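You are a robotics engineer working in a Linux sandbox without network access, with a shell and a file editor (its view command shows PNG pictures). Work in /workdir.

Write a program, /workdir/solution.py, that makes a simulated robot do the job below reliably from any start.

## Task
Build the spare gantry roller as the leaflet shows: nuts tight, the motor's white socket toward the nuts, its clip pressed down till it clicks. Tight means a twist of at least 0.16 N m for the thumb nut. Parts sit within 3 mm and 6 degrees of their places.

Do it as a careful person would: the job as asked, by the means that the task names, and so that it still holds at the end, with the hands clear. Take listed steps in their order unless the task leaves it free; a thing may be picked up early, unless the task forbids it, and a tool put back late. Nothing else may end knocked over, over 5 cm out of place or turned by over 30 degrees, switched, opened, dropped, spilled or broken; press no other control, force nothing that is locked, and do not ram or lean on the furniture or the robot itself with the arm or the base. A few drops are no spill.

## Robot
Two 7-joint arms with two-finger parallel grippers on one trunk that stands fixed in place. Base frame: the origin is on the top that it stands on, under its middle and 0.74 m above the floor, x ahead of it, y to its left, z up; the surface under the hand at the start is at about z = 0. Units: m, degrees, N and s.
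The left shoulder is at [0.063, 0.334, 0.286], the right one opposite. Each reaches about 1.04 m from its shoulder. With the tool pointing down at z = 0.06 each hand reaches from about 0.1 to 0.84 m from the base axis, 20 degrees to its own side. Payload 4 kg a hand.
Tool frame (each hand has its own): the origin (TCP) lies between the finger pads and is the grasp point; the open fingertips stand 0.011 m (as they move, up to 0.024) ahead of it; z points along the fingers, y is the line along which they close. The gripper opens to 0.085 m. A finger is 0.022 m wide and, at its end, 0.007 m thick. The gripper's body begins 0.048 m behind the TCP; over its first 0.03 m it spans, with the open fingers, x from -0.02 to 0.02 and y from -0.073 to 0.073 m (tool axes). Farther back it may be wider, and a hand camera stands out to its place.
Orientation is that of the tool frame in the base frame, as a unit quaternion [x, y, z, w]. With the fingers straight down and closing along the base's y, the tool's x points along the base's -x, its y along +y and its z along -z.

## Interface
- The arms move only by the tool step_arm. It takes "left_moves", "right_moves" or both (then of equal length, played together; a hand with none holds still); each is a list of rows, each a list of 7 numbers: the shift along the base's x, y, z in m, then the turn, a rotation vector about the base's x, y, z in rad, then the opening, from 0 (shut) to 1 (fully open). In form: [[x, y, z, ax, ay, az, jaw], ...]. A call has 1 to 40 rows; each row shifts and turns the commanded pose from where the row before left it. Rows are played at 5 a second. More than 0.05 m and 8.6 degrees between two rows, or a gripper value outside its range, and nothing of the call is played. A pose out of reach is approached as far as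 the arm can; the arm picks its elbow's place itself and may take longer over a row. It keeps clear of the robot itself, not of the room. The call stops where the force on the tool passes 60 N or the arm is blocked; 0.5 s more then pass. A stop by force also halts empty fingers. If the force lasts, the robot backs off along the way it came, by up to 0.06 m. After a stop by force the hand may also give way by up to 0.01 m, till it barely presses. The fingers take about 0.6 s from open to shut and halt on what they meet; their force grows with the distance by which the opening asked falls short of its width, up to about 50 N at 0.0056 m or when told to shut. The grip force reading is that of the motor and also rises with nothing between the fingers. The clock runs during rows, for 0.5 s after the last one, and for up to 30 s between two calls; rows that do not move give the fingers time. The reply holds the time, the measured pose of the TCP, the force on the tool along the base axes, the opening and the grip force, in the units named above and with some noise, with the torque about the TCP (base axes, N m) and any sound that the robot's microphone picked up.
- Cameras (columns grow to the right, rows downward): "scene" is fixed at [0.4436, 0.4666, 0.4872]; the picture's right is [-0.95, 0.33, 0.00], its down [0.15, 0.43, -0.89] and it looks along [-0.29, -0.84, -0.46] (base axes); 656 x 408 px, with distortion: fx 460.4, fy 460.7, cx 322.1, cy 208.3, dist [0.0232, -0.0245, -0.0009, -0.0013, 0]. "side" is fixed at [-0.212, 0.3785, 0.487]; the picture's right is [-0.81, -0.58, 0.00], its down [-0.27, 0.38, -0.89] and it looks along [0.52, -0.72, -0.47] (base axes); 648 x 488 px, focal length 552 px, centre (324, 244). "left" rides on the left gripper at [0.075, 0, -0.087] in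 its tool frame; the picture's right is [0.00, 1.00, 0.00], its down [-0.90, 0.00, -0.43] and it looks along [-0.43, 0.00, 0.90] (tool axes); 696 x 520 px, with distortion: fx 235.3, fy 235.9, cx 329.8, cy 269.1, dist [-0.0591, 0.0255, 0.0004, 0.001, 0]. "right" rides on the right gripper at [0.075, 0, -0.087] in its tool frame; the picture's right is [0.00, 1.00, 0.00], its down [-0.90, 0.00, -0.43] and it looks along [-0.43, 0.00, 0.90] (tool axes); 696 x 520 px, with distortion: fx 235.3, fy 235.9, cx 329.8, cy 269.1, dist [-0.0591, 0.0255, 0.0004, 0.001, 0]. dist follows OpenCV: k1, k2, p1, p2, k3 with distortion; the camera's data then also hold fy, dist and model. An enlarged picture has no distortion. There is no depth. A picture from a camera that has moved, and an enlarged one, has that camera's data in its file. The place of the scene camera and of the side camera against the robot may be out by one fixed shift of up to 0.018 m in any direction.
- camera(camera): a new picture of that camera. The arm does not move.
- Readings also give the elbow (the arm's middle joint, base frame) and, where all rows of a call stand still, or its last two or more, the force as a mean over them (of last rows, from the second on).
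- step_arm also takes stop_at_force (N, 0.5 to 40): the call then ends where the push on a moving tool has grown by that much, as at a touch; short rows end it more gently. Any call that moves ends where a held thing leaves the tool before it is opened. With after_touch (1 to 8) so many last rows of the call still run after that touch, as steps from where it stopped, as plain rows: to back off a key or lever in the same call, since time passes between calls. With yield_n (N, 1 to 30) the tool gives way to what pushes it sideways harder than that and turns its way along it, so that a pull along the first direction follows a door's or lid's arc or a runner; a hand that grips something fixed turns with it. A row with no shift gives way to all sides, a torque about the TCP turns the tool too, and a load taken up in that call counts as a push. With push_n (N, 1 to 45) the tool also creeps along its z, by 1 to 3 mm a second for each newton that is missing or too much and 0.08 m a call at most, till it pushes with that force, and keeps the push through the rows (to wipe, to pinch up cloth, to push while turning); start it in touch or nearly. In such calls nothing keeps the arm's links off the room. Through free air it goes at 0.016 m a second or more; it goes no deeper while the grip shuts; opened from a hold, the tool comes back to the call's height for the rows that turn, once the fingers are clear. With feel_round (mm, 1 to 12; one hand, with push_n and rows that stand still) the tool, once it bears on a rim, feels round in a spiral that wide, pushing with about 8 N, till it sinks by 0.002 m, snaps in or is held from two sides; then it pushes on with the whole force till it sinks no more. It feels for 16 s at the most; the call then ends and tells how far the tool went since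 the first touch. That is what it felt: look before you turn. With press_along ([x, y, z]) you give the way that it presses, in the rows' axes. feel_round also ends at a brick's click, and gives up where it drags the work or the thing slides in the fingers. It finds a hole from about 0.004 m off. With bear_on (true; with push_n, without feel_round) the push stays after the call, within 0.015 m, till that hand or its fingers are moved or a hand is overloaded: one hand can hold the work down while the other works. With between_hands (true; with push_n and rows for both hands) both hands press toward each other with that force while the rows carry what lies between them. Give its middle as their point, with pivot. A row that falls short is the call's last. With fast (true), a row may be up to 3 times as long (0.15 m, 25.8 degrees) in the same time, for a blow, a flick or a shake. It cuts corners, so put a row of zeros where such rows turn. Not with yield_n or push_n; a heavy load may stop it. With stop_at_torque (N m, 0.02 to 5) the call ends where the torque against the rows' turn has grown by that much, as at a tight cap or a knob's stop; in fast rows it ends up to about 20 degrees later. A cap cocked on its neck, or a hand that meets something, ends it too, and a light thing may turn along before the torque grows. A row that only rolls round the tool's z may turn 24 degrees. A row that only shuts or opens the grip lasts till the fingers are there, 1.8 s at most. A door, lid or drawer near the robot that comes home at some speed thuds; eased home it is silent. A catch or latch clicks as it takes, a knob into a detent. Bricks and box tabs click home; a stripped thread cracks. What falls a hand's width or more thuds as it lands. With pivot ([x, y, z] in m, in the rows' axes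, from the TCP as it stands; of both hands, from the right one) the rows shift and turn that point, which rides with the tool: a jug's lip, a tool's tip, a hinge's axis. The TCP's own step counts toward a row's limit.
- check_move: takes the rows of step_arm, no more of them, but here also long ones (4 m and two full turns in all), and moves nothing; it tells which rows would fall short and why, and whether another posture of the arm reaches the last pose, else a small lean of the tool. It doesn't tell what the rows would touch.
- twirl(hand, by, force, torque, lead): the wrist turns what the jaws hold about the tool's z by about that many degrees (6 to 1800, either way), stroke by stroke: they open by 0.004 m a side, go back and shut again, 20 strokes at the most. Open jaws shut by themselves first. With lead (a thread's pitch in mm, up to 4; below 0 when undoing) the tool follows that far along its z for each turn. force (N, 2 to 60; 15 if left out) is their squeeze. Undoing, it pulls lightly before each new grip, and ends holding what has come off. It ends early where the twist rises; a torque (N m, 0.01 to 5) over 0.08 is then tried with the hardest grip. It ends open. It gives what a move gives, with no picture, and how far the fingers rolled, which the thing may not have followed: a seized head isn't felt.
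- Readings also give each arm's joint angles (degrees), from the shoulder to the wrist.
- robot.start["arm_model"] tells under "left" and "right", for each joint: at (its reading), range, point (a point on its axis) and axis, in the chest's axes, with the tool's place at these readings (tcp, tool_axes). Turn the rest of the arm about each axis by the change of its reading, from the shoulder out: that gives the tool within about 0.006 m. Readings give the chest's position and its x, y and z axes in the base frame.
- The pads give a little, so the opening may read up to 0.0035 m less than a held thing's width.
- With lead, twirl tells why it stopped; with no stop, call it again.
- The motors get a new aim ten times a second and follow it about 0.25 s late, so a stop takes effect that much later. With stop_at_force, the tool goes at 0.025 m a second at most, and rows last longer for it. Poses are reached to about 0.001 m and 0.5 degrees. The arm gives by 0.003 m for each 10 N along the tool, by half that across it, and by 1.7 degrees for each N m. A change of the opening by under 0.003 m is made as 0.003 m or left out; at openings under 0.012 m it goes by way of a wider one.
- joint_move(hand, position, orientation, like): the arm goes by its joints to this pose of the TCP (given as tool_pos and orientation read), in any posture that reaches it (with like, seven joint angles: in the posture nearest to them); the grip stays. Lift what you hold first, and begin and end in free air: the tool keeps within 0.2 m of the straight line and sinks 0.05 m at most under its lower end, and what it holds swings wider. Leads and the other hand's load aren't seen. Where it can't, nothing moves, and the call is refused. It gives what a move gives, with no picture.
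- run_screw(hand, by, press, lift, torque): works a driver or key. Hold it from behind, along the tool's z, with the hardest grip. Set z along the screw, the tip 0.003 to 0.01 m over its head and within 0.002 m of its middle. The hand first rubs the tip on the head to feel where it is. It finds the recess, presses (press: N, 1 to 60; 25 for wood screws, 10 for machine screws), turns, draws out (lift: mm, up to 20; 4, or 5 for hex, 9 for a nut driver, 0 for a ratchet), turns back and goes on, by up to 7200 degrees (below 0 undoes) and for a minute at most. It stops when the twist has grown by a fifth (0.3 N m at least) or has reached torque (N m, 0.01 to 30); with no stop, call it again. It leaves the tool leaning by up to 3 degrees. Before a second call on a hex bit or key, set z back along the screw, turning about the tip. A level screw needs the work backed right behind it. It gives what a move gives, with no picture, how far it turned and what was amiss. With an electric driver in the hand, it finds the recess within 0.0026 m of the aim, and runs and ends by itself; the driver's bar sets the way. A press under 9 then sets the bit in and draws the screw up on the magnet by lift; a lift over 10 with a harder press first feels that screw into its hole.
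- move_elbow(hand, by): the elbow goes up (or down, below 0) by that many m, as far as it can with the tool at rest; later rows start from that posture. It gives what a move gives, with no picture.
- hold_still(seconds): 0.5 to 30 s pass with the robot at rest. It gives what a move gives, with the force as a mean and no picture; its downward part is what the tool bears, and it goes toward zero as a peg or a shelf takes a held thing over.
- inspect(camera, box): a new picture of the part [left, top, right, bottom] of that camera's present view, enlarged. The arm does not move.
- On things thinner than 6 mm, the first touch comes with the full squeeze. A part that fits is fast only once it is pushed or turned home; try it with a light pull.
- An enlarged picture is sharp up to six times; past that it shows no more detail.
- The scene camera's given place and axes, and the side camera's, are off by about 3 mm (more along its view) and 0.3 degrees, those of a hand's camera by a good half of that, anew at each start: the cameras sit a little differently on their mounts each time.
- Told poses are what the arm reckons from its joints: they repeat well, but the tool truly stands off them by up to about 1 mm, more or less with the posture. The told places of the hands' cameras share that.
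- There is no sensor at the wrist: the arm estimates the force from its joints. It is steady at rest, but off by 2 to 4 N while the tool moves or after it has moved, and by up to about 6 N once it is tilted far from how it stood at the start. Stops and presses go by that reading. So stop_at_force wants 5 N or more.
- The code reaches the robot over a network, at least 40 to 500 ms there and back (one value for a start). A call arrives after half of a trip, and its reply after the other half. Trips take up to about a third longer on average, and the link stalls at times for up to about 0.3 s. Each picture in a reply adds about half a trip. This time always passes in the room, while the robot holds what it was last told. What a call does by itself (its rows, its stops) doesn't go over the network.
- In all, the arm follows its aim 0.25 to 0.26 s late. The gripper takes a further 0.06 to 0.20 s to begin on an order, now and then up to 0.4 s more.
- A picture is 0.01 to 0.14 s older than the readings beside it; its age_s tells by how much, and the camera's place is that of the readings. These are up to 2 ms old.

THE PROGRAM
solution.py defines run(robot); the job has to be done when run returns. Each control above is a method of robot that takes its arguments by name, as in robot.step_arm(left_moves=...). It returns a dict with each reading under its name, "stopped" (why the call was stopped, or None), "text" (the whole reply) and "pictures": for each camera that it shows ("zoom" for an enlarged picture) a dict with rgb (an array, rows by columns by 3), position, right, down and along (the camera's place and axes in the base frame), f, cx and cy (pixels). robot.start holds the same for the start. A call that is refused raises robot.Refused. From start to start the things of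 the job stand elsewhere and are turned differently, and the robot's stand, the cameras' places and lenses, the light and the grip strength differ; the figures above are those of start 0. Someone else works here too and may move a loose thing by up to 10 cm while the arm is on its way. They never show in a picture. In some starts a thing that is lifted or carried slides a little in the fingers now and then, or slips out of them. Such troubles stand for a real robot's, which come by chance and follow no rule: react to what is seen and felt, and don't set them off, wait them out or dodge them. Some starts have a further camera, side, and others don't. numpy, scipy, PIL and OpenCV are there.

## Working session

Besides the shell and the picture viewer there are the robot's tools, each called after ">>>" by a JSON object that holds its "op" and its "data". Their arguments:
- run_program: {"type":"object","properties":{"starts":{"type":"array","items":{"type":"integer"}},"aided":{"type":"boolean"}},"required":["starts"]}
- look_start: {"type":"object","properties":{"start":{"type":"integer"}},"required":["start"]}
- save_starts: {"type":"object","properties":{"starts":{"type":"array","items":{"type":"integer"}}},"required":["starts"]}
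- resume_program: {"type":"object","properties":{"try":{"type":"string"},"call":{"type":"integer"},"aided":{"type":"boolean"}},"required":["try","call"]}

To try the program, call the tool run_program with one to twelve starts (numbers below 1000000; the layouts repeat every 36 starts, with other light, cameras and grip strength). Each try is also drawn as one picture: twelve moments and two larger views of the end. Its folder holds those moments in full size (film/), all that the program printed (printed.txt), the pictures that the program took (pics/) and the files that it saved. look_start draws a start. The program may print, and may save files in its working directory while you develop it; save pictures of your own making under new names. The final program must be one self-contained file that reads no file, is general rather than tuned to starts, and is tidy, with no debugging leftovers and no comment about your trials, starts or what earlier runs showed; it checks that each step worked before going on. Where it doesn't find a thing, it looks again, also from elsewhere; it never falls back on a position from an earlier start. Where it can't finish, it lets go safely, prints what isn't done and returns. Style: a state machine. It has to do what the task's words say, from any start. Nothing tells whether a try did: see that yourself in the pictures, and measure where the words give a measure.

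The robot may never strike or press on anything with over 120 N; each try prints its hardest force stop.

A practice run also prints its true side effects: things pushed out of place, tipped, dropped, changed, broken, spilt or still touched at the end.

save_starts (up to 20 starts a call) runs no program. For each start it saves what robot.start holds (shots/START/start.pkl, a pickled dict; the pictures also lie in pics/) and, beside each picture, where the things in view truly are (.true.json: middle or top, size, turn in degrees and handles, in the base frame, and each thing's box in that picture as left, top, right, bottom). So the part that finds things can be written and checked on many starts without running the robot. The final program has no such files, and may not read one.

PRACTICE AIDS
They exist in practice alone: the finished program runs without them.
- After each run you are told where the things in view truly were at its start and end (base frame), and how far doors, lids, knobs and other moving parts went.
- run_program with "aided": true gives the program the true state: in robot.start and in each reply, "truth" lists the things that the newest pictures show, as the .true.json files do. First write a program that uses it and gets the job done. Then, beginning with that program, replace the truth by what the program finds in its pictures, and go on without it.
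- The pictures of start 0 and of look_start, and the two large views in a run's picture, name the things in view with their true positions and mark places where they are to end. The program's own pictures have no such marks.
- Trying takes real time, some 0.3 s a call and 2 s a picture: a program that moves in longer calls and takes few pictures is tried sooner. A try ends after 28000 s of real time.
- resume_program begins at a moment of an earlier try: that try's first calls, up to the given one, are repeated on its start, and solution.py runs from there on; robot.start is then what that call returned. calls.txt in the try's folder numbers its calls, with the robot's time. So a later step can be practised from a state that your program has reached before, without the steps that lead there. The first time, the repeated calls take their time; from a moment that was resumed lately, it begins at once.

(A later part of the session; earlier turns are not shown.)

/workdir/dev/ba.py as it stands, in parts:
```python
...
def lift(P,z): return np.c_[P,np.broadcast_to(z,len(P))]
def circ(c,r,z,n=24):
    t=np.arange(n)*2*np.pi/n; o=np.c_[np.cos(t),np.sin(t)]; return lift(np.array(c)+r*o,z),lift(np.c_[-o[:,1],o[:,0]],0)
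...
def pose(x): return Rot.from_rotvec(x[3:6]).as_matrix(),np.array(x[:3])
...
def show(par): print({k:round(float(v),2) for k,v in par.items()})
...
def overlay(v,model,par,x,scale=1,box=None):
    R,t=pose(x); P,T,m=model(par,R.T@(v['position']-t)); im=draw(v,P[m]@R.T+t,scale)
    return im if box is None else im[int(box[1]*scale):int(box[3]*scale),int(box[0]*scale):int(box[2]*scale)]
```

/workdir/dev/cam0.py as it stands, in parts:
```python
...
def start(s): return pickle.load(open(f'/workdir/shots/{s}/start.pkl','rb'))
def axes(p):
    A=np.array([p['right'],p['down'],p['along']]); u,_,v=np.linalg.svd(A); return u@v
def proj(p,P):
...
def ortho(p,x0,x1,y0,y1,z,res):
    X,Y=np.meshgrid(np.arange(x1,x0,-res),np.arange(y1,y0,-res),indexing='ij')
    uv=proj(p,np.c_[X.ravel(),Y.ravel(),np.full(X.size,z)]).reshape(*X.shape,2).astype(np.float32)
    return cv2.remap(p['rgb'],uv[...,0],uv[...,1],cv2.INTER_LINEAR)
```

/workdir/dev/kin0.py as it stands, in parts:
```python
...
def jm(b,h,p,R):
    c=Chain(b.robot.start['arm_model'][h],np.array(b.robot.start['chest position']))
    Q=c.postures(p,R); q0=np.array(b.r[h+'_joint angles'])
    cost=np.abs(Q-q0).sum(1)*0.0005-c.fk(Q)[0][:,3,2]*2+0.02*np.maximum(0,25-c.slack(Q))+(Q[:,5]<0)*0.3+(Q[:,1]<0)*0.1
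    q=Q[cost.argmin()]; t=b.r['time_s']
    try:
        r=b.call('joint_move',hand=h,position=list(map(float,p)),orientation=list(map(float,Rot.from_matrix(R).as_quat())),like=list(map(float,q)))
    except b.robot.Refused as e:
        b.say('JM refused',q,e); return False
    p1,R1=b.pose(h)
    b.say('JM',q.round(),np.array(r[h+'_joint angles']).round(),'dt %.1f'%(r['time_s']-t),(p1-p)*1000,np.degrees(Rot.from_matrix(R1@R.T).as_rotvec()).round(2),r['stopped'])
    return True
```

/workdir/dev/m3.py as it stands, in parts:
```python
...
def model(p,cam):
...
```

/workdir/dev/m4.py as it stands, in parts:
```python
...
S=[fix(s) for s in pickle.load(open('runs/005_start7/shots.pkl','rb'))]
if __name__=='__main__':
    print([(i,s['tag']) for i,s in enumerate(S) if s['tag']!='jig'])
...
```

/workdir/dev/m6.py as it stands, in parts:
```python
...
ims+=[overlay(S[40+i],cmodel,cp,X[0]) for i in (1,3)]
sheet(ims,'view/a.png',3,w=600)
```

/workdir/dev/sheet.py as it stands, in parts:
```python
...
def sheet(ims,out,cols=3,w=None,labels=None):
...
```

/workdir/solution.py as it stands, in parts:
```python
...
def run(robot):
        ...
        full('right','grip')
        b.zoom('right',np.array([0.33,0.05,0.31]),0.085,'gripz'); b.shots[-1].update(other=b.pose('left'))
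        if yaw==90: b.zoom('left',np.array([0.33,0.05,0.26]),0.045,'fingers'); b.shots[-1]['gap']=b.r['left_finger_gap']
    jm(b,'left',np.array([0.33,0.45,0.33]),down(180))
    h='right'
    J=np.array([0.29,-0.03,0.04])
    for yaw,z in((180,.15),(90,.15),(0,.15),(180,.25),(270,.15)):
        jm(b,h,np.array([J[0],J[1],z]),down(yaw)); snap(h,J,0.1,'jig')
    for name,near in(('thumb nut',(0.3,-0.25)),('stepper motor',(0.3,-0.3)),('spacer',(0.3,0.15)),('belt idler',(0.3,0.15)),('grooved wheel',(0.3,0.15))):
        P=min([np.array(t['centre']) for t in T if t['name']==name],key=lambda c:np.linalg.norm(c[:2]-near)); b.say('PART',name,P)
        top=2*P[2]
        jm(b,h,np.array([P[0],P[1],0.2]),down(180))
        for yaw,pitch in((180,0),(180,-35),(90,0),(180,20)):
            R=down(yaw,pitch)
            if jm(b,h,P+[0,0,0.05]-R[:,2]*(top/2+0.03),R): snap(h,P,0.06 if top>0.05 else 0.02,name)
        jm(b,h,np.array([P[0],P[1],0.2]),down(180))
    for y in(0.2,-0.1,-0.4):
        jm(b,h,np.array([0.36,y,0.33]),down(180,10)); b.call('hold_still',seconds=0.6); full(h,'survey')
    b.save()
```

```bash
cd /workdir; L=$(ls -d runs/* | tail -1); echo $L; grep -E "refused|GAP|PART|leant|stopped" $L/log.txt | cut -c1-220 | head -30; cat > dev/m7.py <<E
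from ba import *
S=pickle.load(open('$L/shots.pkl','rb'))
E
cat >> dev/m7.py <<'E'
def plane(v,o,a,b,ra,rb,res,grid):
    A,B=np.meshgrid(np.arange(ra[0],ra[1],res),np.arange(rb[0],rb[1],res))
    uv=proj(v,o+A.reshape(-1,1)*a+B.reshape(-1,1)*b).reshape(*A.shape,2).astype(np.float32)-.5
    im=cv2.remap((255*(v['rgb']/255)**0.6).astype(np.uint8),uv[...,0],uv[...,1],cv2.INTER_LINEAR)
    for g in np.arange(np.ceil(ra[0]/grid)*grid,ra[1],grid):
        k=int((g-ra[0])/res); im[::3,k]=(0,255,0); cv2.putText(im,'%d'%round(g*1000),(k,im.shape[0]-4),0,0.35,(255,0,0))
    for g in np.arange(np.ceil(rb[0]/grid)*grid,rb[1],grid):
        k=int((g-rb[0])/res); im[k,::3]=(0,255,0); cv2.putText(im,'%d'%round(g*1000),(0,k),0,0.35,(255,0,0))
    return im
if __name__=='__main__':
    print([(i,s['tag']) for i,s in enumerate(S)])
    G=[s for s in S if s['tag']=='grip']; ims=[]
    for k,v in enumerate(G[:5]):
        p,R=v['other']; ims.append(plane(v,p,R[:,0 if k==0 else 1],R[:,2],(-0.09,0.12) if k==0 else(-0.09,0.09),(-0.26,0.04),0.0005,0.02))
    sheet(ims,'view/a.png',5)
E
python3 dev/m7.py
```

```text
runs/006_start15
GAP 1 0.0853
GAP 1 0.0853
GAP 0.6 0.0513
GAP 0.25 0.0213
GAP 0 0.0
GAP 1 0.0853
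PART thumb nut [ 0.232 -0.313  0.009]Traceback (most recent call last):
  File "/workdir/dev/m7.py", line 2, in <module>
    S=pickle.load(open('runs/006_start15/shots.pkl','rb'))
                  ~~~~^^^^^^^^^^^^^^^^^^^^^^^^^^^^^^^^^^^
FileNotFoundError: [Errno 2] No such file or directory: 'runs/006_start15/shots.pkl'
```

View /workdir/view/a.png

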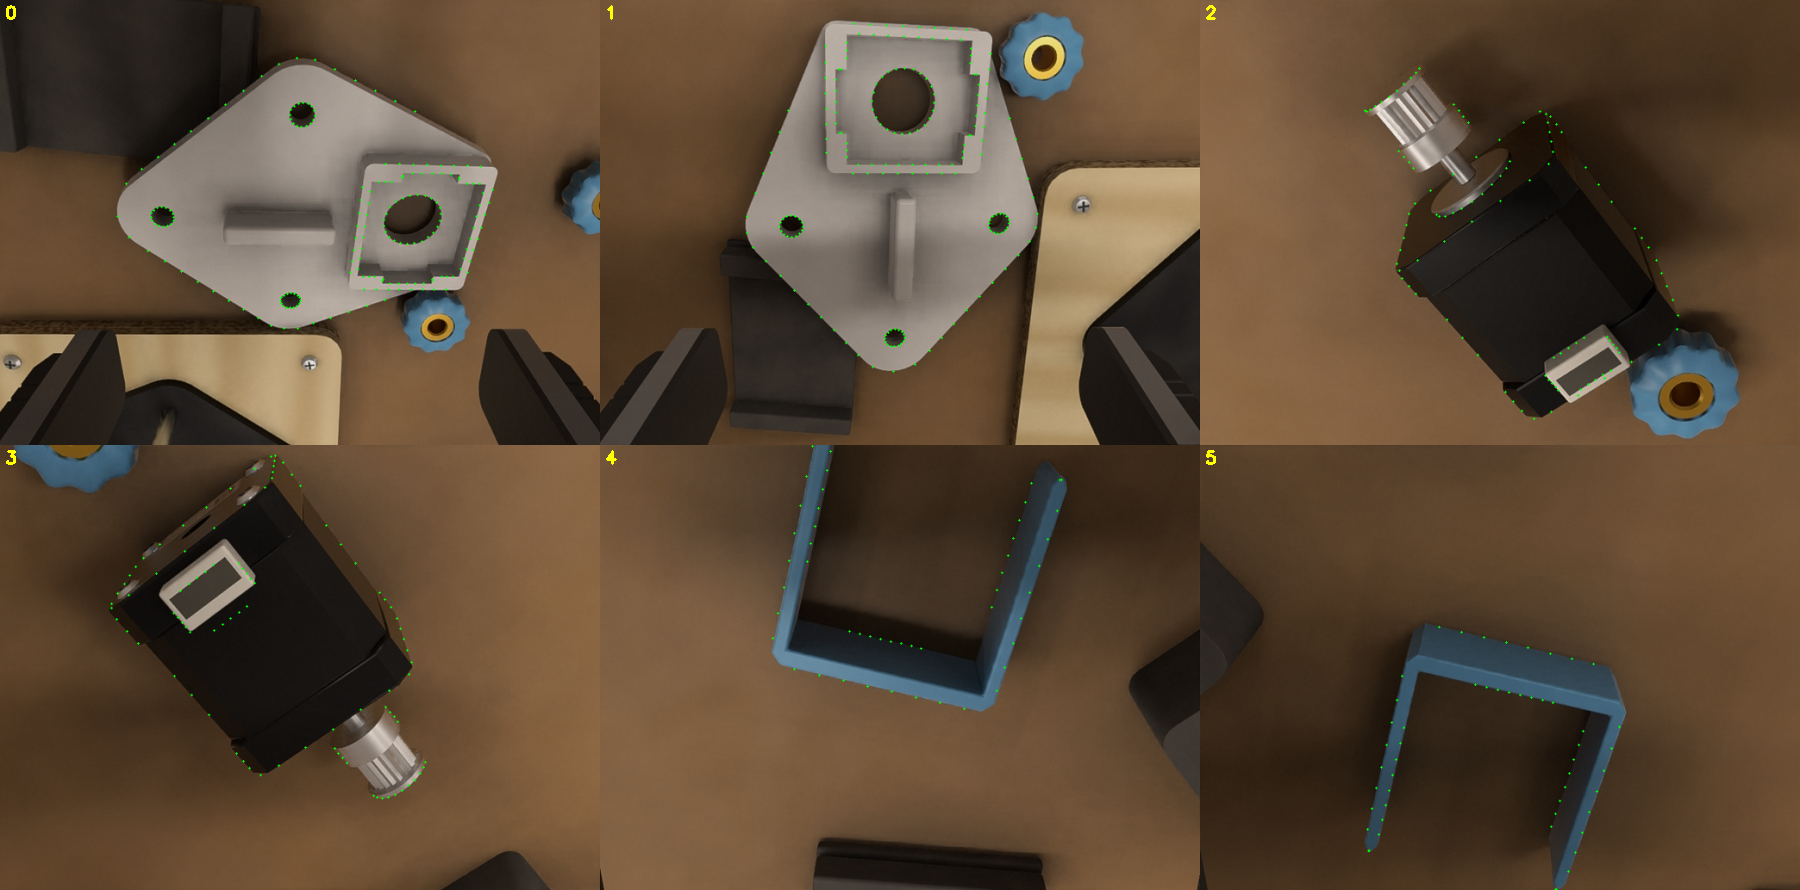

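```bash
cd /workdir; sed -i "s/    cost=np.abs(Q-q0)/    if not len(Q): return False\n    cost=np.abs(Q-q0)/" dev/kin0.py solution.py; sed -i "s/('thumb nut',(0.3,-0.25))/('thumb nut',(0.45,-0.43))/; s/((180,0),(180,-35),(90,0),(180,20))/((180,0),(90,-35),(90,0),(270,0),(270,-25))/" solution.py; sed -i "s/006_start15/007_start15/" dev/m7.py
```

```text
(no output)
```

>>> {"op": "run_program", "data": {"starts": [15], "aided": true}}

```text
start 15: the program ran to its end; ended at 349 s after 144 calls; force stops 0; side effects: none; picture: runs/007_start15/film.png
truly, at the start (base frame, m): spacer middle [0.278, 0.284, 0.005], turned -25.0 degrees; spacer middle [0.236, 0.187, 0.005], turned 17.0 degrees; grooved wheel middle [0.288, 0.126, 0.007], turned 128.0 degrees; spacer middle [0.34, 0.221, 0.005], turned 128.0 degrees; spacer middle [0.391, -0.124, 0.005], turned -153.0 degrees; grooved wheel middle [0.102, 0.019, 0.007], turned 11.0 degrees; spacer middle [0.409, 0.101, 0.005], turned 84.0 degrees; spacer middle [0.189, 0.064, 0.005], turned -3.0 degrees; grooved wheel middle [0.385, 0.285, 0.007], turned 160.0 degrees; belt idler middle [0.11, 0.251, 0.006], turned 77.0 degrees; belt idler middle [0.363, 0.11, 0.006], turned 1.0 degrees; motor plate middle [0.299, -0.19, 0.025], turned -178.0 degrees; stepper motor middle [0.337, -0.344, 0.038], turned 51.0 degrees; thumb nut middle [0.232, -0.313, 0.009], turned -133.0 degrees; thumb nut middle [0.453, -0.43, 0.009], turned -84.0 degrees; thumb nut middle [0.501, -0.319, 0.009], turned 21.0 degrees
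truly, at the end (base frame, m): spacer middle [0.278, 0.284, 0.005], turned -25.0 degrees; spacer middle [0.236, 0.187, 0.005], turned 17.0 degrees; grooved wheel middle [0.288, 0.126, 0.007], turned 128.0 degrees; spacer middle [0.34, 0.221, 0.005], turned 128.0 degrees; spacer middle [0.391, -0.124, 0.005], turned -153.0 degrees; grooved wheel middle [0.102, 0.019, 0.007], turned 11.0 degrees; spacer middle [0.409, 0.101, 0.005], turned 84.0 degrees; spacer middle [0.189, 0.064, 0.005], turned -3.0 degrees; grooved wheel middle [0.385, 0.285, 0.007], turned 160.0 degrees; belt idler middle [0.11, 0.251, 0.006], turned 77.0 degrees; belt idler middle [0.363, 0.11, 0.006], turned 1.0 degrees; motor plate middle [0.299, -0.19, 0.025], turned -178.0 degrees; stepper motor middle [0.337, -0.344, 0.038], turned 51.0 degrees; thumb nut middle [0.232, -0.313, 0.009], turned -133.0 degrees; thumb nut middle [0.453, -0.43, 0.009], turned -84.0 degrees; thumb nut middle [0.501, -0.319, 0.009], turned 21.0 degrees
```

```bash
cd /workdir; L=$(ls -d runs/* | tail -1); echo $L; grep -E "refused|PART|leant|stopped" $L/log.txt | cut -c1-220 | head -30; python3 dev/m7.py
```

```text
runs/007_start15
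PART thumb nut [ 0.453 -0.43   0.009]
the right forearm leant on something, up to 58 N
stopped (right hand): the arm was blocked (forearm on something outside); the commanded pose is now the measured one
JM [-37.  44.   0.  96. -30.  66. -34.] [-34.  42.   0.  98. -29.  64. -31.] dt 4.0 [ 0.6    16.4695  4.6531] [-1.93 -2.32  5.73] stopped (right hand): the arm was blocked (forearm on something outside); the commanded po
the right forearm leant on something, up to 5 N
the right forearm leant on something, up to 5 N
PART stepper motor [ 0.337 -0.344  0.038]
PART spacer [0.236 0.187 0.005]
PART belt idler [0.363 0.11  0.006]
PART grooved wheel [0.288 0.126 0.007]
[(0, 'grip'), (1, 'gripz'), (2, 'grip'), (3, 'gripz'), (4, 'fingers'), (5, 'grip'), (6, 'gripz'), (7, 'fingers'), (8, 'grip'), (9, 'gripz'), (10, 'fingers'), (11, 'grip'), (12, 'gripz'), (13, 'fingers'), (14, 'grip'), (15, 'gripz'), (16, 'fingers'), (17, 'jig'), (18, 'jig'), (19, 'jig'), (20, 'jig'), (21, 'jig'), (22, 'thumb nut'), (23, 'thumb nut'), (24, 'thumb nut'), (25, 'thumb nut'), (26, 'thumb nut'), (27, 'stepper motor'), (28, 'stepper motor'), (29, 'stepper motor'), (30, 'stepper motor'), (31, 'stepper motor'), (32, 'spacer'), (33, 'spacer'), (34, 'spacer'), (35, 'spacer'), (36, 'spacer'), (37, 'belt idler'), (38, 'belt idler'), (39, 'belt idler'), (40, 'belt idler'), (41, 'belt idler'), (42, 'grooved wheel'), (43, 'grooved wheel'), (44, 'grooved wheel'), (45, 'grooved wheel'), (46, 'grooved wheel'), (47, 'survey'), (48, 'survey'), (49, 'survey')]
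```

View /workdir/view/a.png

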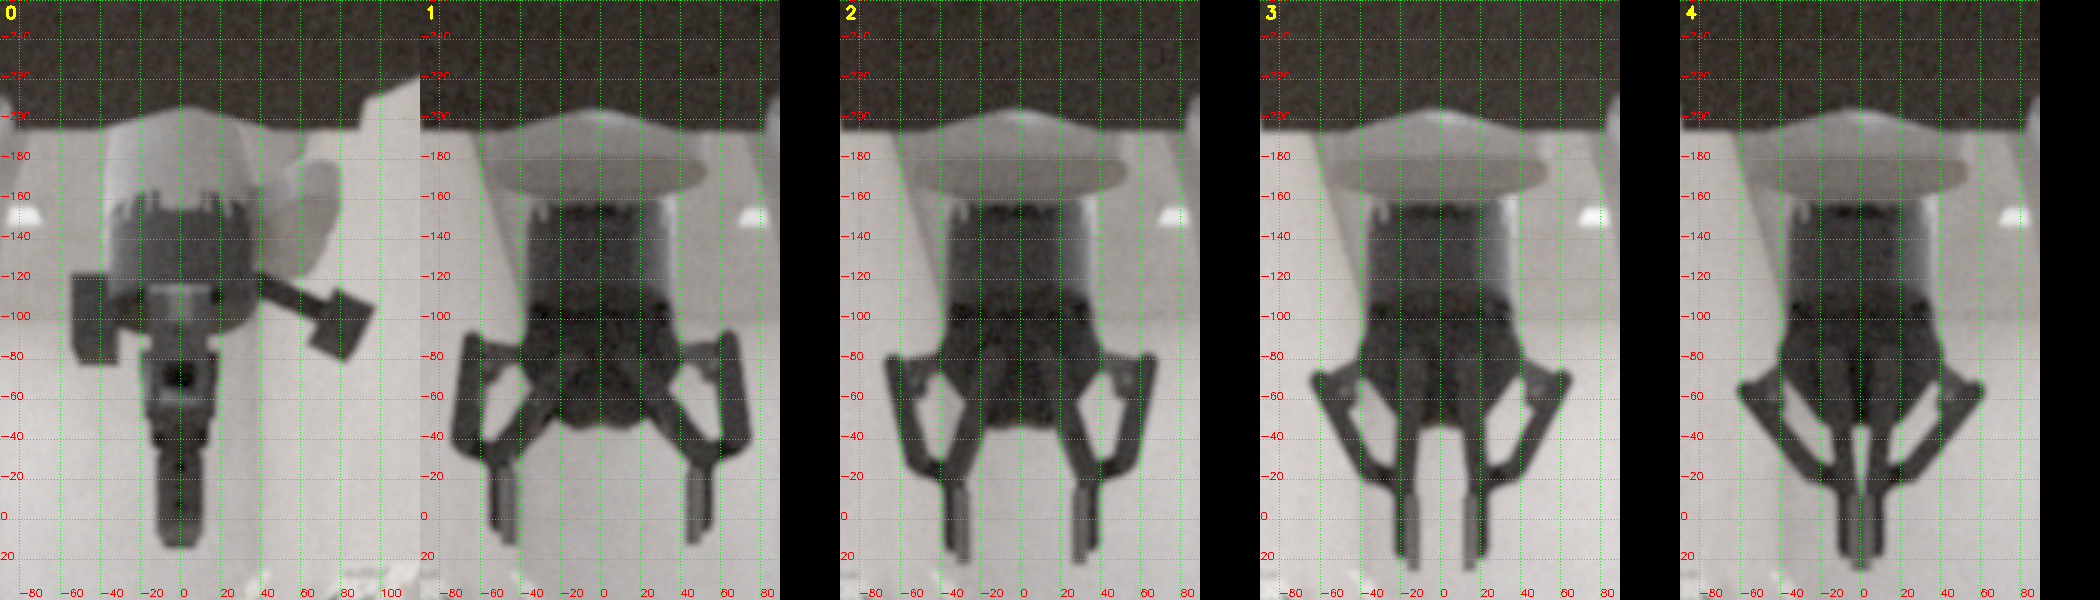

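```bash
cd /workdir; python3 - <<'E'
import sys; sys.path.insert(0,'dev')
from m7 import *
sheet([S[i]['rgb'] for i in (22,23,27,28,30,31,32,33,7,10,13,48)],'view/b.png',4,w=480,labels=(22,23,27,28,30,31,32,33,7,10,13,48))
E
```

```text
(no output)
```

View /workdir/view/b.png

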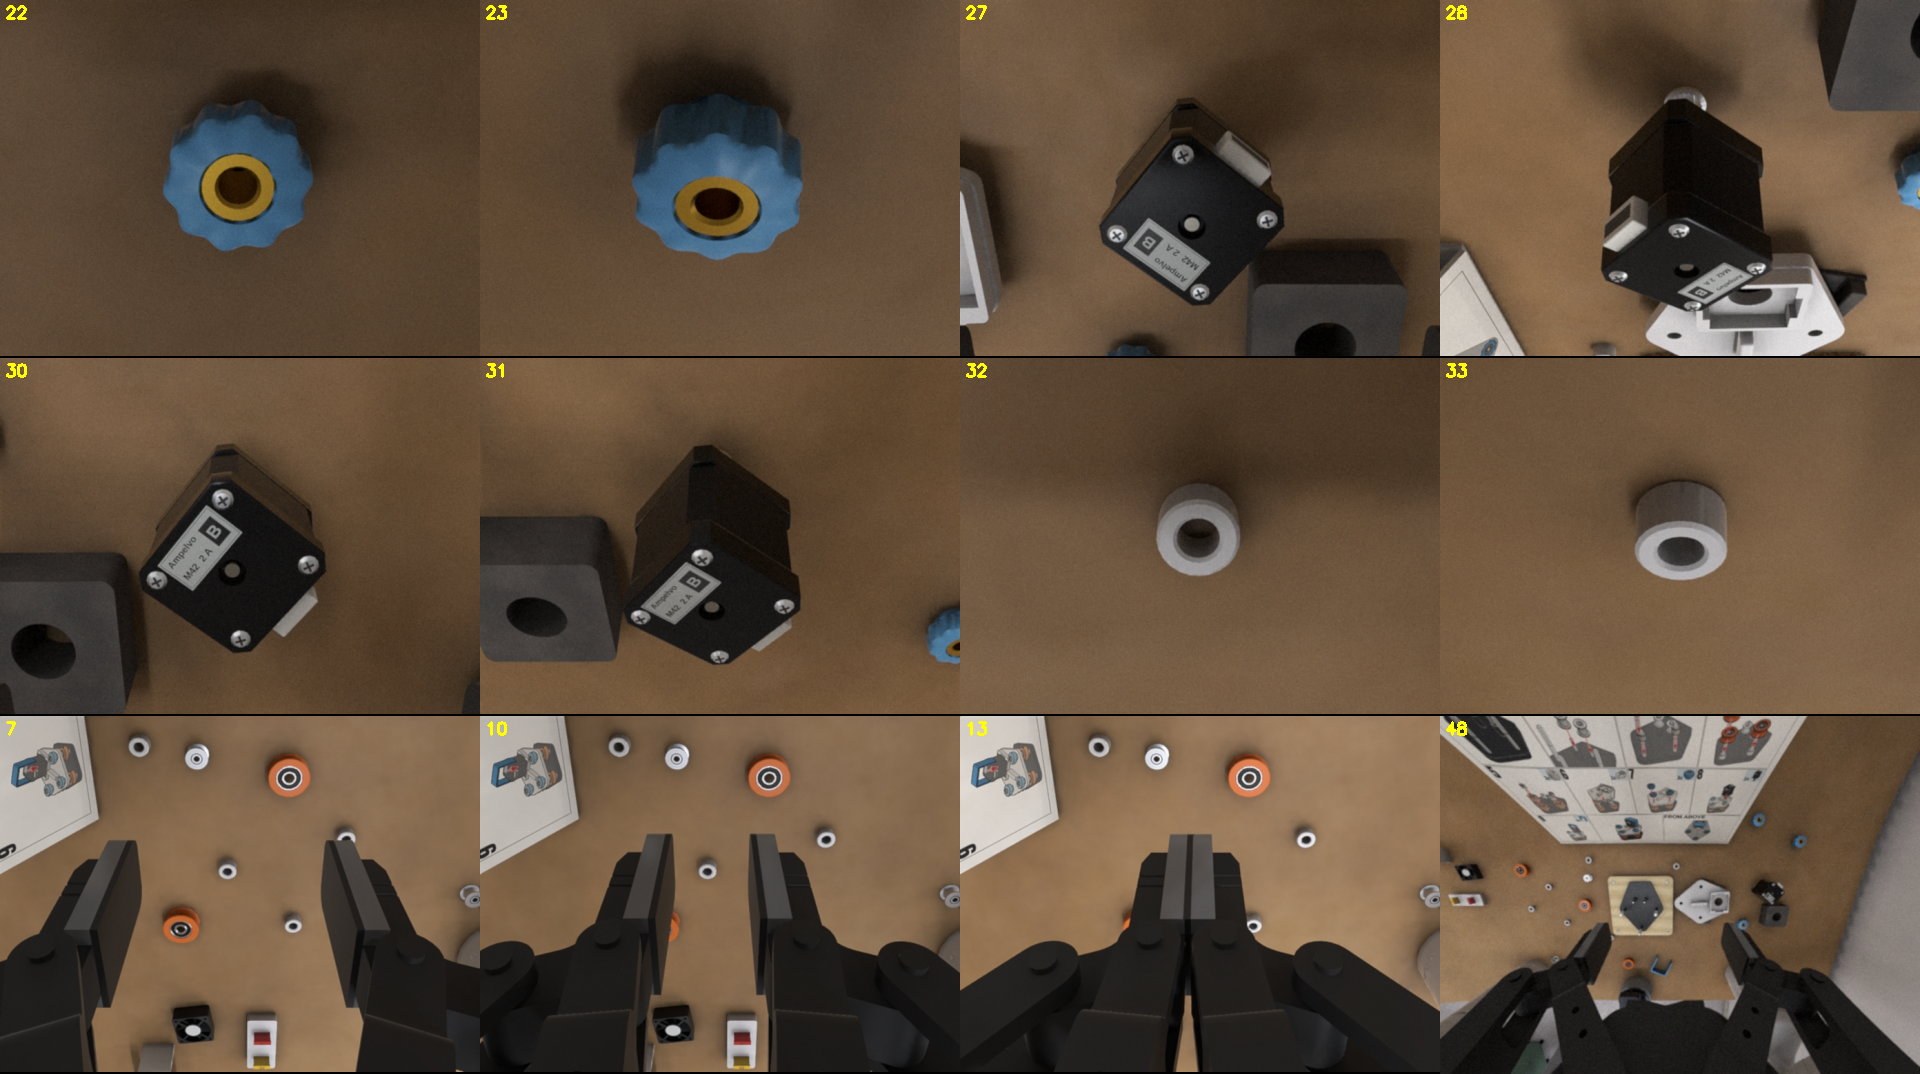

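```bash
cd /workdir
cat > dev/m8.py <<'E'
from m7 import *
import m3,io,contextlib
jp,_=pickle.load(open('dev/jp2.pkl','rb')); k=42/jp['by']
jp={a:v*k for a,v in jp.items()}; dz=jp['zb']-12
for a in('zp','zb','zt','zpin','zbb'): jp[a]-=dz
def quiet(f,*a,**k):
    with contextlib.redirect_stdout(io.StringIO()): return f(*a,**k)
def m0(p,cam):
    P,T,m=m3.model(p,cam); m[55:]=False; return P,T,m
V=S[17:22]; X=[]
for v in V:
    best=None
    a=onz(v,[(348,258)],0.015)[0]
    g=ortho(v,0.18,0.42,-0.15,0.09,0.015,0.001).astype(float).sum(2); m=(g<0.45*np.percentile(g,80))&(g>0); n,l,st,c=cv2.connectedComponentsWithStats(cv2.morphologyEx(m.astype(np.uint8),cv2.MORPH_OPEN,np.ones((9,9))))
    i=l[110,115]; c=np.array([0.42-c[i][1]/1000,0.09-c[i][0]/1000])
    x=quiet(bundle,[v],m0,jp,[],[[c[0]-0.005,c[1],0,0,0,0.2]],[30,20,12,8],vprior=lambda i,x:np.r_[x[3:5]*3000,x[2]*500])[1]
    X.append(quiet(bundle,[v],m3.model,jp,[],x,[5,3,2])[1][0])
C=[(v,axes(v)@(pose(x)[1]-v['position']),axes(v)@pose(x)[0]) for v,x in zip(V,X)]
def res(z,k=1):
    out=[]; e=z[6:12]; D=Rot.from_rotvec(e[3:]).as_matrix()
    for v,t,R in C:
        A=axes(v).T; out.append(np.r_[(v['position']+A@(e[:3]+D@t)-z[:3])*1000,Rot.from_matrix(A@D@R@pose(z)[0].T).as_rotvec()*300])
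    return np.r_[np.ravel(out),z[2]*1000,z[3:5]*1000] if k else np.array(out)
r=least_squares(res,np.r_[X[0],np.zeros(6)]); e=r.x[6:]
for i,v in enumerate(S):
    if v['hand']=='right':
        A=axes(v).T; v['position']=v['position']+A@e[:3]; v['right'],v['down'],v['along']=(A@Rot.from_rotvec(e[3:]).as_matrix()).T
pickle.dump(S,open('dev/S15.pkl','wb'))
if __name__=='__main__':
    show(jp); print(r.x*1000); print(res(r.x,0).round(2))
    ims=[]
    for i,P,z in((33,(0.236,0.187),.01),(38,(0.363,0.11),.012),(43,(0.288,0.126),.014),(23,(0.453,-0.43),.018)):
        for j in(i-1,i): ims.append(plane(S[j],np.array([*P,z]),np.array([0,-1,0]),np.array([-1,0,0]),(-.019,.019),(-.019,.019),0.00008,0.005))
    sheet(ims,'view/a.png',4)
E
python3 dev/m8.py
```

```text
{'zp': 14.87, 'zb': 12.0, 'by': 42.0, 'ax': 51.51, 'zt': 65.61, 'rt': 2.98, 'px': 26.27, 'py': 14.01, 'zpin': 49.75, 'rpin': 1.2, 'fx': 73.87, 'fy': 28.14, 'sx': -2.64, 'sy': 62.34, 'nx': -79.08, 'rf': 6.84, 'rs': 18.06, 'rn': 17.54, 'b0': -81.67, 'b1': 86.34, 'bw': 85.01, 'br': 12.23, 'zbb': 11.61, 'rb': 4.02, 'rp': 2.38, 'bx': 0.0}
[ 289.0027  -28.1919   -0.0268   -0.9422   -0.3126 -701.4786   48.4737   18.9164    7.9549   -0.3182 -310.0318  643.0029]
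[[  -3.33    9.92    1.24    1.83    0.71 -217.81]
 [   9.73   -6.82  -13.69   -1.01   -3.07 -202.8 ]
 [   0.93    4.5     1.26   -0.55    1.22 -217.93]
 [  -7.04   -3.82    8.93   -1.88   -1.17 -215.06]
 [   5.42   -4.12    7.58   -1.59    2.68 -217.17]]
```

View /workdir/view/a.png

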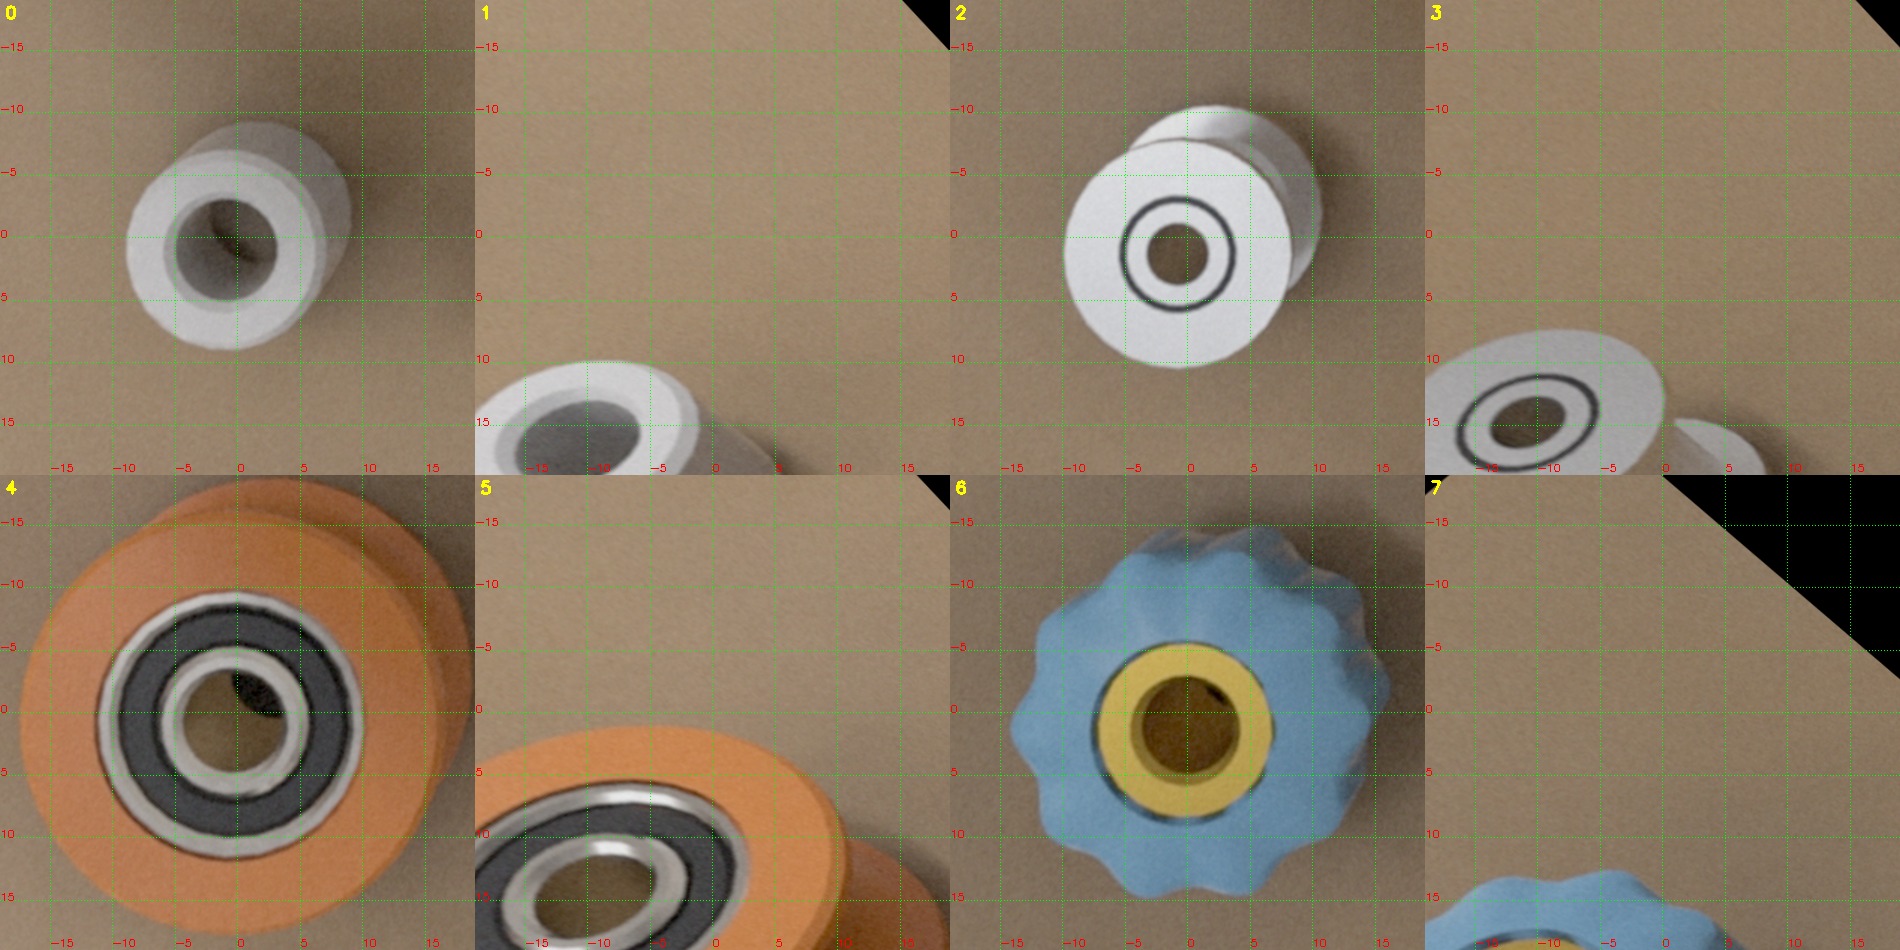

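```bash
cd /workdir; sed -i 's/0,0,0,0.2\]\]/0,0,0,-0.16]]/; s/^if __name__.*/if 0:/' dev/m8.py; cat >> dev/m8.py <<'E'
print(r.x*1000); print(res(r.x,0).round(2))
def ring(r,z,cam,side=0,n=32):
    P,T=circ((0,0),r,z,n); c=(P[:,:2]@cam[:2])/r/np.linalg.norm(cam[:2])
    return P,T,np.ones(n,bool) if side==0 else c*side>0.3
def pack(o): return np.vstack([a[0] for a in o])/1000,np.vstack([a[1] for a in o]),np.concatenate([a[2] for a in o])
def spacer(p,c):
    c=c*1000; return pack([ring(p['r'],p['z1'],c,-1),ring(p['r'],p['z0'],c,1),ring(p['rb'],p['zb'],c,-1),ring(p['ri'],10,c,1),ring(p['ri'],10,c,-1),ring(p['rt'],10,c,1)])
def idler(p,c):
    c=c*1000; return pack([ring(p['r'],12,c,-1),ring(p['r2'],12,c,1),ring(p['r'],p['z0'],c,1),ring(p['rb'],12,c),ring(p['ra'],12,c),ring(p['rc'],12,c)])
def wheel(p,c):
    c=c*1000; return pack([ring(p['r'],p['z1'],c,-1),ring(p['r'],p['z0'],c,1),ring(p['rb'],p['zb'],c),ring(p['ra'],p['za'],c),ring(p['rc'],p['zc'],c),ring(p['rd'],14,c)])
def nut(p,c):
    c=c*1000; o=[ring(p['rb'],p['zb'],c),ring(p['ra'],18,c,1),ring(p['rc'],p['zc'],c,-1)]
    t=np.arange(60)*np.pi/30; f=lambda t:(p['r']+p['a']*np.cos(10*t))[:,None]*np.c_[np.cos(t),np.sin(t)]
    P=f(t); T=f(t+1e-3)-P; T/=np.linalg.norm(T,axis=1)[:,None]; cs=np.c_[np.cos(t),np.sin(t)]@c[:2]/np.linalg.norm(c[:2])
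    o.append((lift(P,np.where(cs>0,p['z0'],p['z1'])),lift(T,0),np.abs(cs)>0.5)); return pack(o)
ims=[]
for name,f,par,idx,P in(('spacer',spacer,dict(r=8,z1=9.3,z0=0.7,rb=4.2,zb=9.2,ri=5,rt=7.3),range(32,37),(0.236,0.187)),('idler',idler,dict(r=9,r2=9,z0=0,rb=2.5,ra=4.2,rc=4.7),range(37,42),(0.363,0.11)),
   ('wheel',wheel,dict(r=17,z1=13.3,z0=0.7,rb=4.2,zb=14,ra=6,za=14,rc=9.2,zc=14,rd=10.8),range(42,47),(0.288,0.126)),('nut',nut,dict(rb=7,zb=18,ra=4.4,rc=3.9,zc=17.3,r=13.7,a=0.7,z0=6,z1=16.5),range(22,27),(0.453,-0.43))):
    V=[S[i] for i in idx]; x=[[*P,0,0,0,np.radians(-84) if name=='nut' else 0]]
    pr=lambda i,x:np.r_[x[3:5]*3000,x[5]*1]
    x=quiet(bundle,V,f,par,[],x,[12,8],shared=True,vprior=pr)[1]
    X=np.array([quiet(bundle,[v],f,par,[],x,[8,5,3],vprior=lambda i,y:np.r_[pr(i,y),(y[:3]-x[0,:3])*5000])[1][0] for v in V]); x0=X.mean(0)
    par,X=quiet(bundle,V,f,par,list(par),X,[4,3,2,2],vprior=lambda i,y:np.r_[pr(i,y)*3,(y[:3]-x0[:3])*5000]); print(name); show(par); print((X[:,:3]*1000).round(1).tolist())
    ims+=[overlay(V[k],f,par,X[k],1,(178,108,518,408)) for k in(1,2)]
# upright motor marks
c=tri([(S[27],np.array([232,225])*696/480),(S[30],np.array([232,570-358])*696/480),(S[31],np.array([231,607-358])*696/480)]); print(c)
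R=rz=Rot.from_euler('z',51,degrees=True).as_matrix()
ims.append(plane(S[30],np.array([*c[0][:2],0.076]),R[:,0],R[:,1],(-.03,.03),(-.03,.03),0.0002,0.005)); ims.append(plane(S[27],np.array([*c[0][:2],0.076]),R[:,0],R[:,1],(-.03,.03),(-.03,.03),0.0002,0.005))
ims.append(plane(S[28],np.array([*c[0][:2],0.076])+R[:,1]*-0.027,R[:,0],np.array([0,0,-1]),(-.03,.03),(-.02,.04),0.0002,0.005))
sheet(ims,'view/a.png',4)
E
python3 dev/m8.py
```

```text
[  289.2795   -29.4091    -0.0113    -0.9991     2.0631 -1648.9824    73.7459    72.1053    34.8497     4.0313  -681.2499  1421.3364]
[[   5.67    4.19   -1.85    0.05   -1.1  -450.96]
 [ -13.07   -4.53   -3.38   -3.62   -0.41 -564.49]
 [  13.46   -4.94   -1.8     1.08    1.19 -451.07]
 [  -6.08    9.22    3.67    3.96    1.76 -443.51]
 [   1.76   -8.18    1.13    6.02   -1.63 -454.16]]
spacer
{'r': 8.69, 'z1': 7.29, 'z0': 2.79, 'rb': 4.69, 'zb': 8.5, 'ri': 4.92, 'rt': 7.31}
[[236.1, 187.1, 0.5], [236.0, 187.1, 0.5], [236.1, 187.1, 0.5], [236.0, 187.2, 0.5], [236.0, 187.1, 0.5]]
idler
{'r': 9.05, 'r2': 9.01, 'z0': -0.06, 'rb': 2.42, 'ra': 4.38, 'rc': 4.68}
[[362.2, 110.0, -0.3], [362.4, 110.1, -0.3], [362.5, 110.6, -0.2], [362.7, 109.9, -0.3], [362.5, 110.2, -0.2]]
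wheel
{'r': 16.73, 'z1': 14.09, 'z0': 1.06, 'rb': 4.21, 'zb': 14.05, 'ra': 5.9, 'za': 14.01, 'rc': 9.09, 'zc': 13.64, 'rd': 10.78}
[[287.4, 126.4, -0.3], [287.8, 126.6, -0.1], [287.6, 126.5, -0.3], [287.9, 126.6, -0.4], [287.4, 126.5, -0.2]]
nut
{'rb': 7.01, 'zb': 17.92, 'ra': 4.45, 'rc': 3.6, 'zc': 18.31, 'r': 13.5, 'a': 0.72, 'z0': 5.34, 'z1': 17.25}
[[452.4, -429.9, -0.5], [452.5, -429.9, -0.5], [452.4, -430.0, -0.6], [452.5, -429.7, -0.6], [452.5, -429.9, -0.5]]
(array([ 0.3399, -0.3468,  0.0787]), [25.8, 8.8, 25.6])
numpy/_core/fromnumeric.py:3860: RuntimeWarning: Mean of empty slice.
  return _methods._mean(a, axis=axis, dtype=dtype,
numpy/_core/_methods.py:144: RuntimeWarning: invalid value encountered in scalar divide
  ret = ret.dtype.type(ret / rcount)
```

View /workdir/view/a.png

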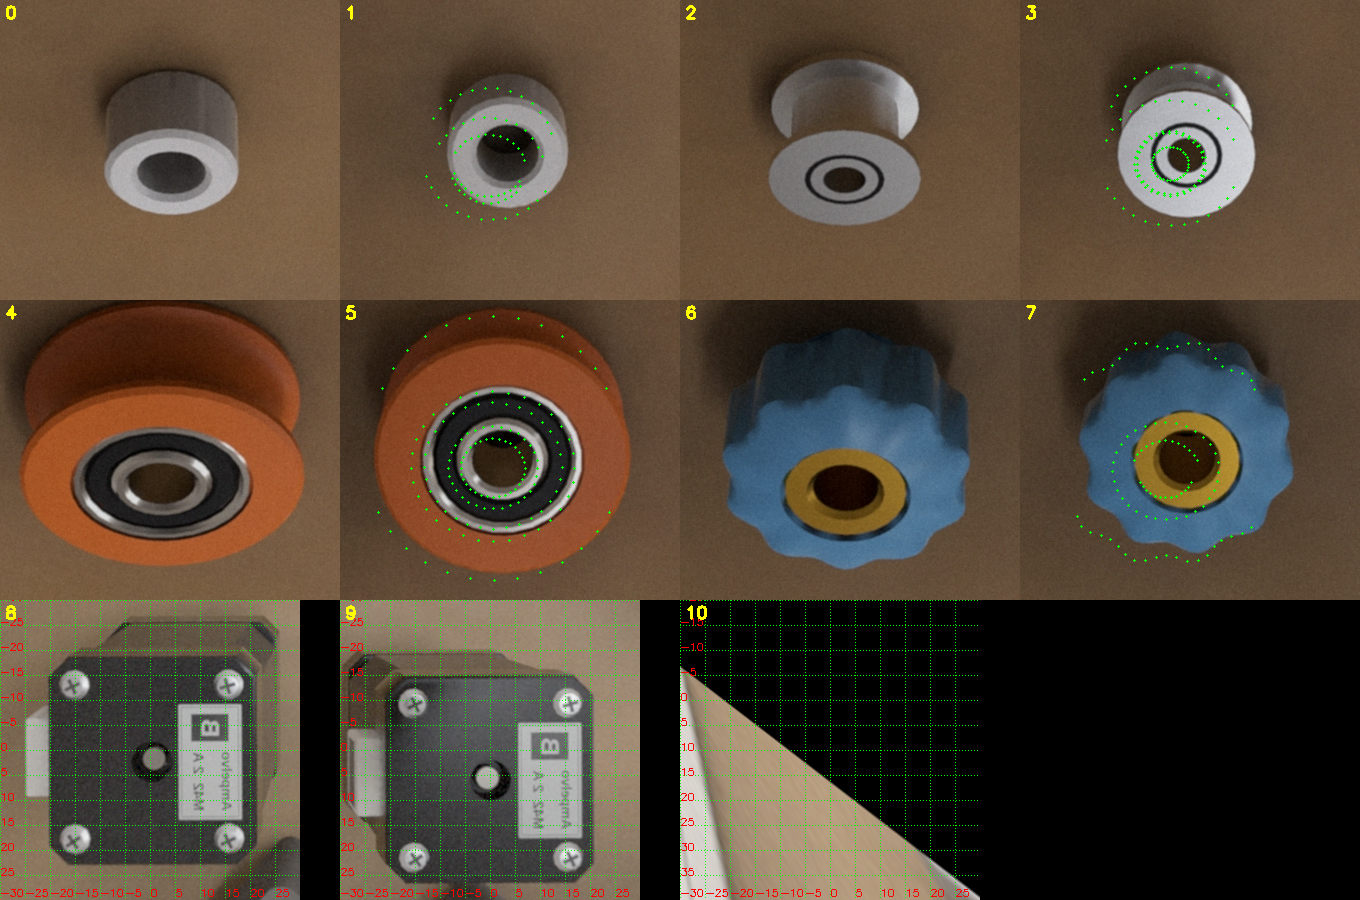

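```bash
cd /workdir
cat > dev/c1.py <<'E'
import sys; sys.path.insert(0,'dev')
from cam0 import *; import json
np.set_printoptions(precision=2, suppress=True, linewidth=200)
def ft(c): c=np.asarray(c,float)+6; return np.stack([np.log(c[...,0]/c[...,2]),np.log(c[...,1]**2/c[...,0]/c[...,2]),np.log(c.mean(-1))],-1)
out={}
for s in range(36):
    d=start(s)
    for h in('left','right','scene'):
        p=d['pictures'][h]; T=json.load(open(f'shots/{s}/pics/000_{h}.true.json'))['things']
        ring=[]; got=[]
        for t in T:
            if 'box' not in t: continue
            x0,y0,x1,y1=t['box']
            if x0<8 or y0<8 or x1>p['rgb'].shape[1]-8 or y1>p['rgb'].shape[0]-8: continue
            F=ft(p['rgb'][y0:y1,x0:x1]).reshape(-1,3); ring.append(ft(p['rgb'][y1+6,x0:x1]).reshape(-1,3))
            k={'spacer':-F[:,0]+F[:,2],'belt idler':-F[:,0]+F[:,2],'grooved wheel':F[:,0]+F[:,2],'thumb nut':-F[:,0],'motor plate':-F[:,0]+F[:,2],'stepper motor':-F[:,2]}[t['name']]
            got.append((t['name'],np.median(F[k>=np.percentile(k,75)],0)))
        if len(ring)<3: continue
        tb=np.median(np.vstack(ring),0); out.setdefault('table',[]).append(tb)
        for n,v in got: out.setdefault(n,[]).append(v-tb)
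for k,v in out.items(): print(k,len(v),*np.percentile(v,[2,10,50,90,98],axis=0).T)
S=pickle.load(open('runs/007_start15/shots.pkl','rb'))
for i in (17,19,22,27,32,37,42,47,48,49): print(i,np.median(ft(S[i]['rgb']).reshape(-1,3),0),np.mean(S[i]['rgb']))
im=S[48]['rgb']; k=696/480
for n,(u,v) in dict(wood=(175,175),wood2=(225,205),black=(198,180),tray=(333,205),plate=(255,190),table=(140,150),table2=(300,140),leaf=(230,135-15),finger=(150,240),base=(440,280),fan=(25,155)).items(): print(n,ft(im[int(v*k)-1:int(v*k)+2,int(u*k)-1:int(u*k)+2].reshape(-1,3).mean(0)))
E
python3 dev/c1.py
```

```text
table 107 [0.46 0.56 0.65 0.73 0.78] [0.04 0.06 0.1  0.14 0.16] [4.33 4.41 4.61 4.82 4.91]
spacer 444 [-0.58 -0.57 -0.53 -0.49 -0.45] [-0.12 -0.11 -0.09 -0.07 -0.06] [0.43 0.51 0.63 0.75 0.85]
grooved wheel 213 [0.24 0.36 0.57 0.77 1.18] [-0.2  -0.17 -0.07  0.03  0.11] [-0.42  0.02  0.17  0.31  0.41]
belt idler 139 [-0.71 -0.65 -0.56 -0.49 -0.47] [-0.13 -0.12 -0.1  -0.06 -0.04] [0.16 0.32 0.65 0.94 1.07]
stepper motor 57 [-0.52 -0.49 -0.27 -0.11 -0.07] [-0.12 -0.1  -0.06 -0.02 -0.  ] [-1.94 -1.85 -1.53 -1.22 -0.8 ]
thumb nut 188 [-1.22 -1.2  -1.13 -1.03 -0.96] [0.01 0.03 0.07 0.09 0.12] [-0.45 -0.17  0.14  0.29  0.36]
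motor plate 54 [-0.58 -0.57 -0.55 -0.53 -0.5 ] [-0.12 -0.11 -0.1  -0.08 -0.08] [0.45 0.51 0.6  0.76 0.81]
17 [0.4  0.06 4.54] 85.23319400905608
19 [0.35 0.07 4.47] 84.61067109095356
22 [0.52 0.06 4.26] 64.41427573608425
27 [0.5  0.04 4.3 ] 67.04775747200546
32 [0.53 0.06 4.48] 77.76215381993079
37 [0.53 0.06 4.36] 73.96079188806628
42 [0.55 0.05 4.37] 69.90170690766803
47 [0.18 0.04 4.55] 89.88598493221338
48 [0.13 0.02 4.52] 89.89525309460655
49 [0.11 0.   4.45] 82.20845859121721
wood [0.33 0.11 5.16]
wood2 [0.32 0.12 5.13]
black [-0.07 -0.01  4.36]
tray [ 0.08 -0.    4.02]
plate [ 0.01 -0.01  5.17]
table [0.54 0.07 4.71]
table2 [0.57 0.07 4.43]
leaf [0.09 0.01 5.14]
finger [ 0.18 -0.05  3.36]
base [ 0.08 -0.04  4.95]
fan [0.02 0.01 5.13]
```

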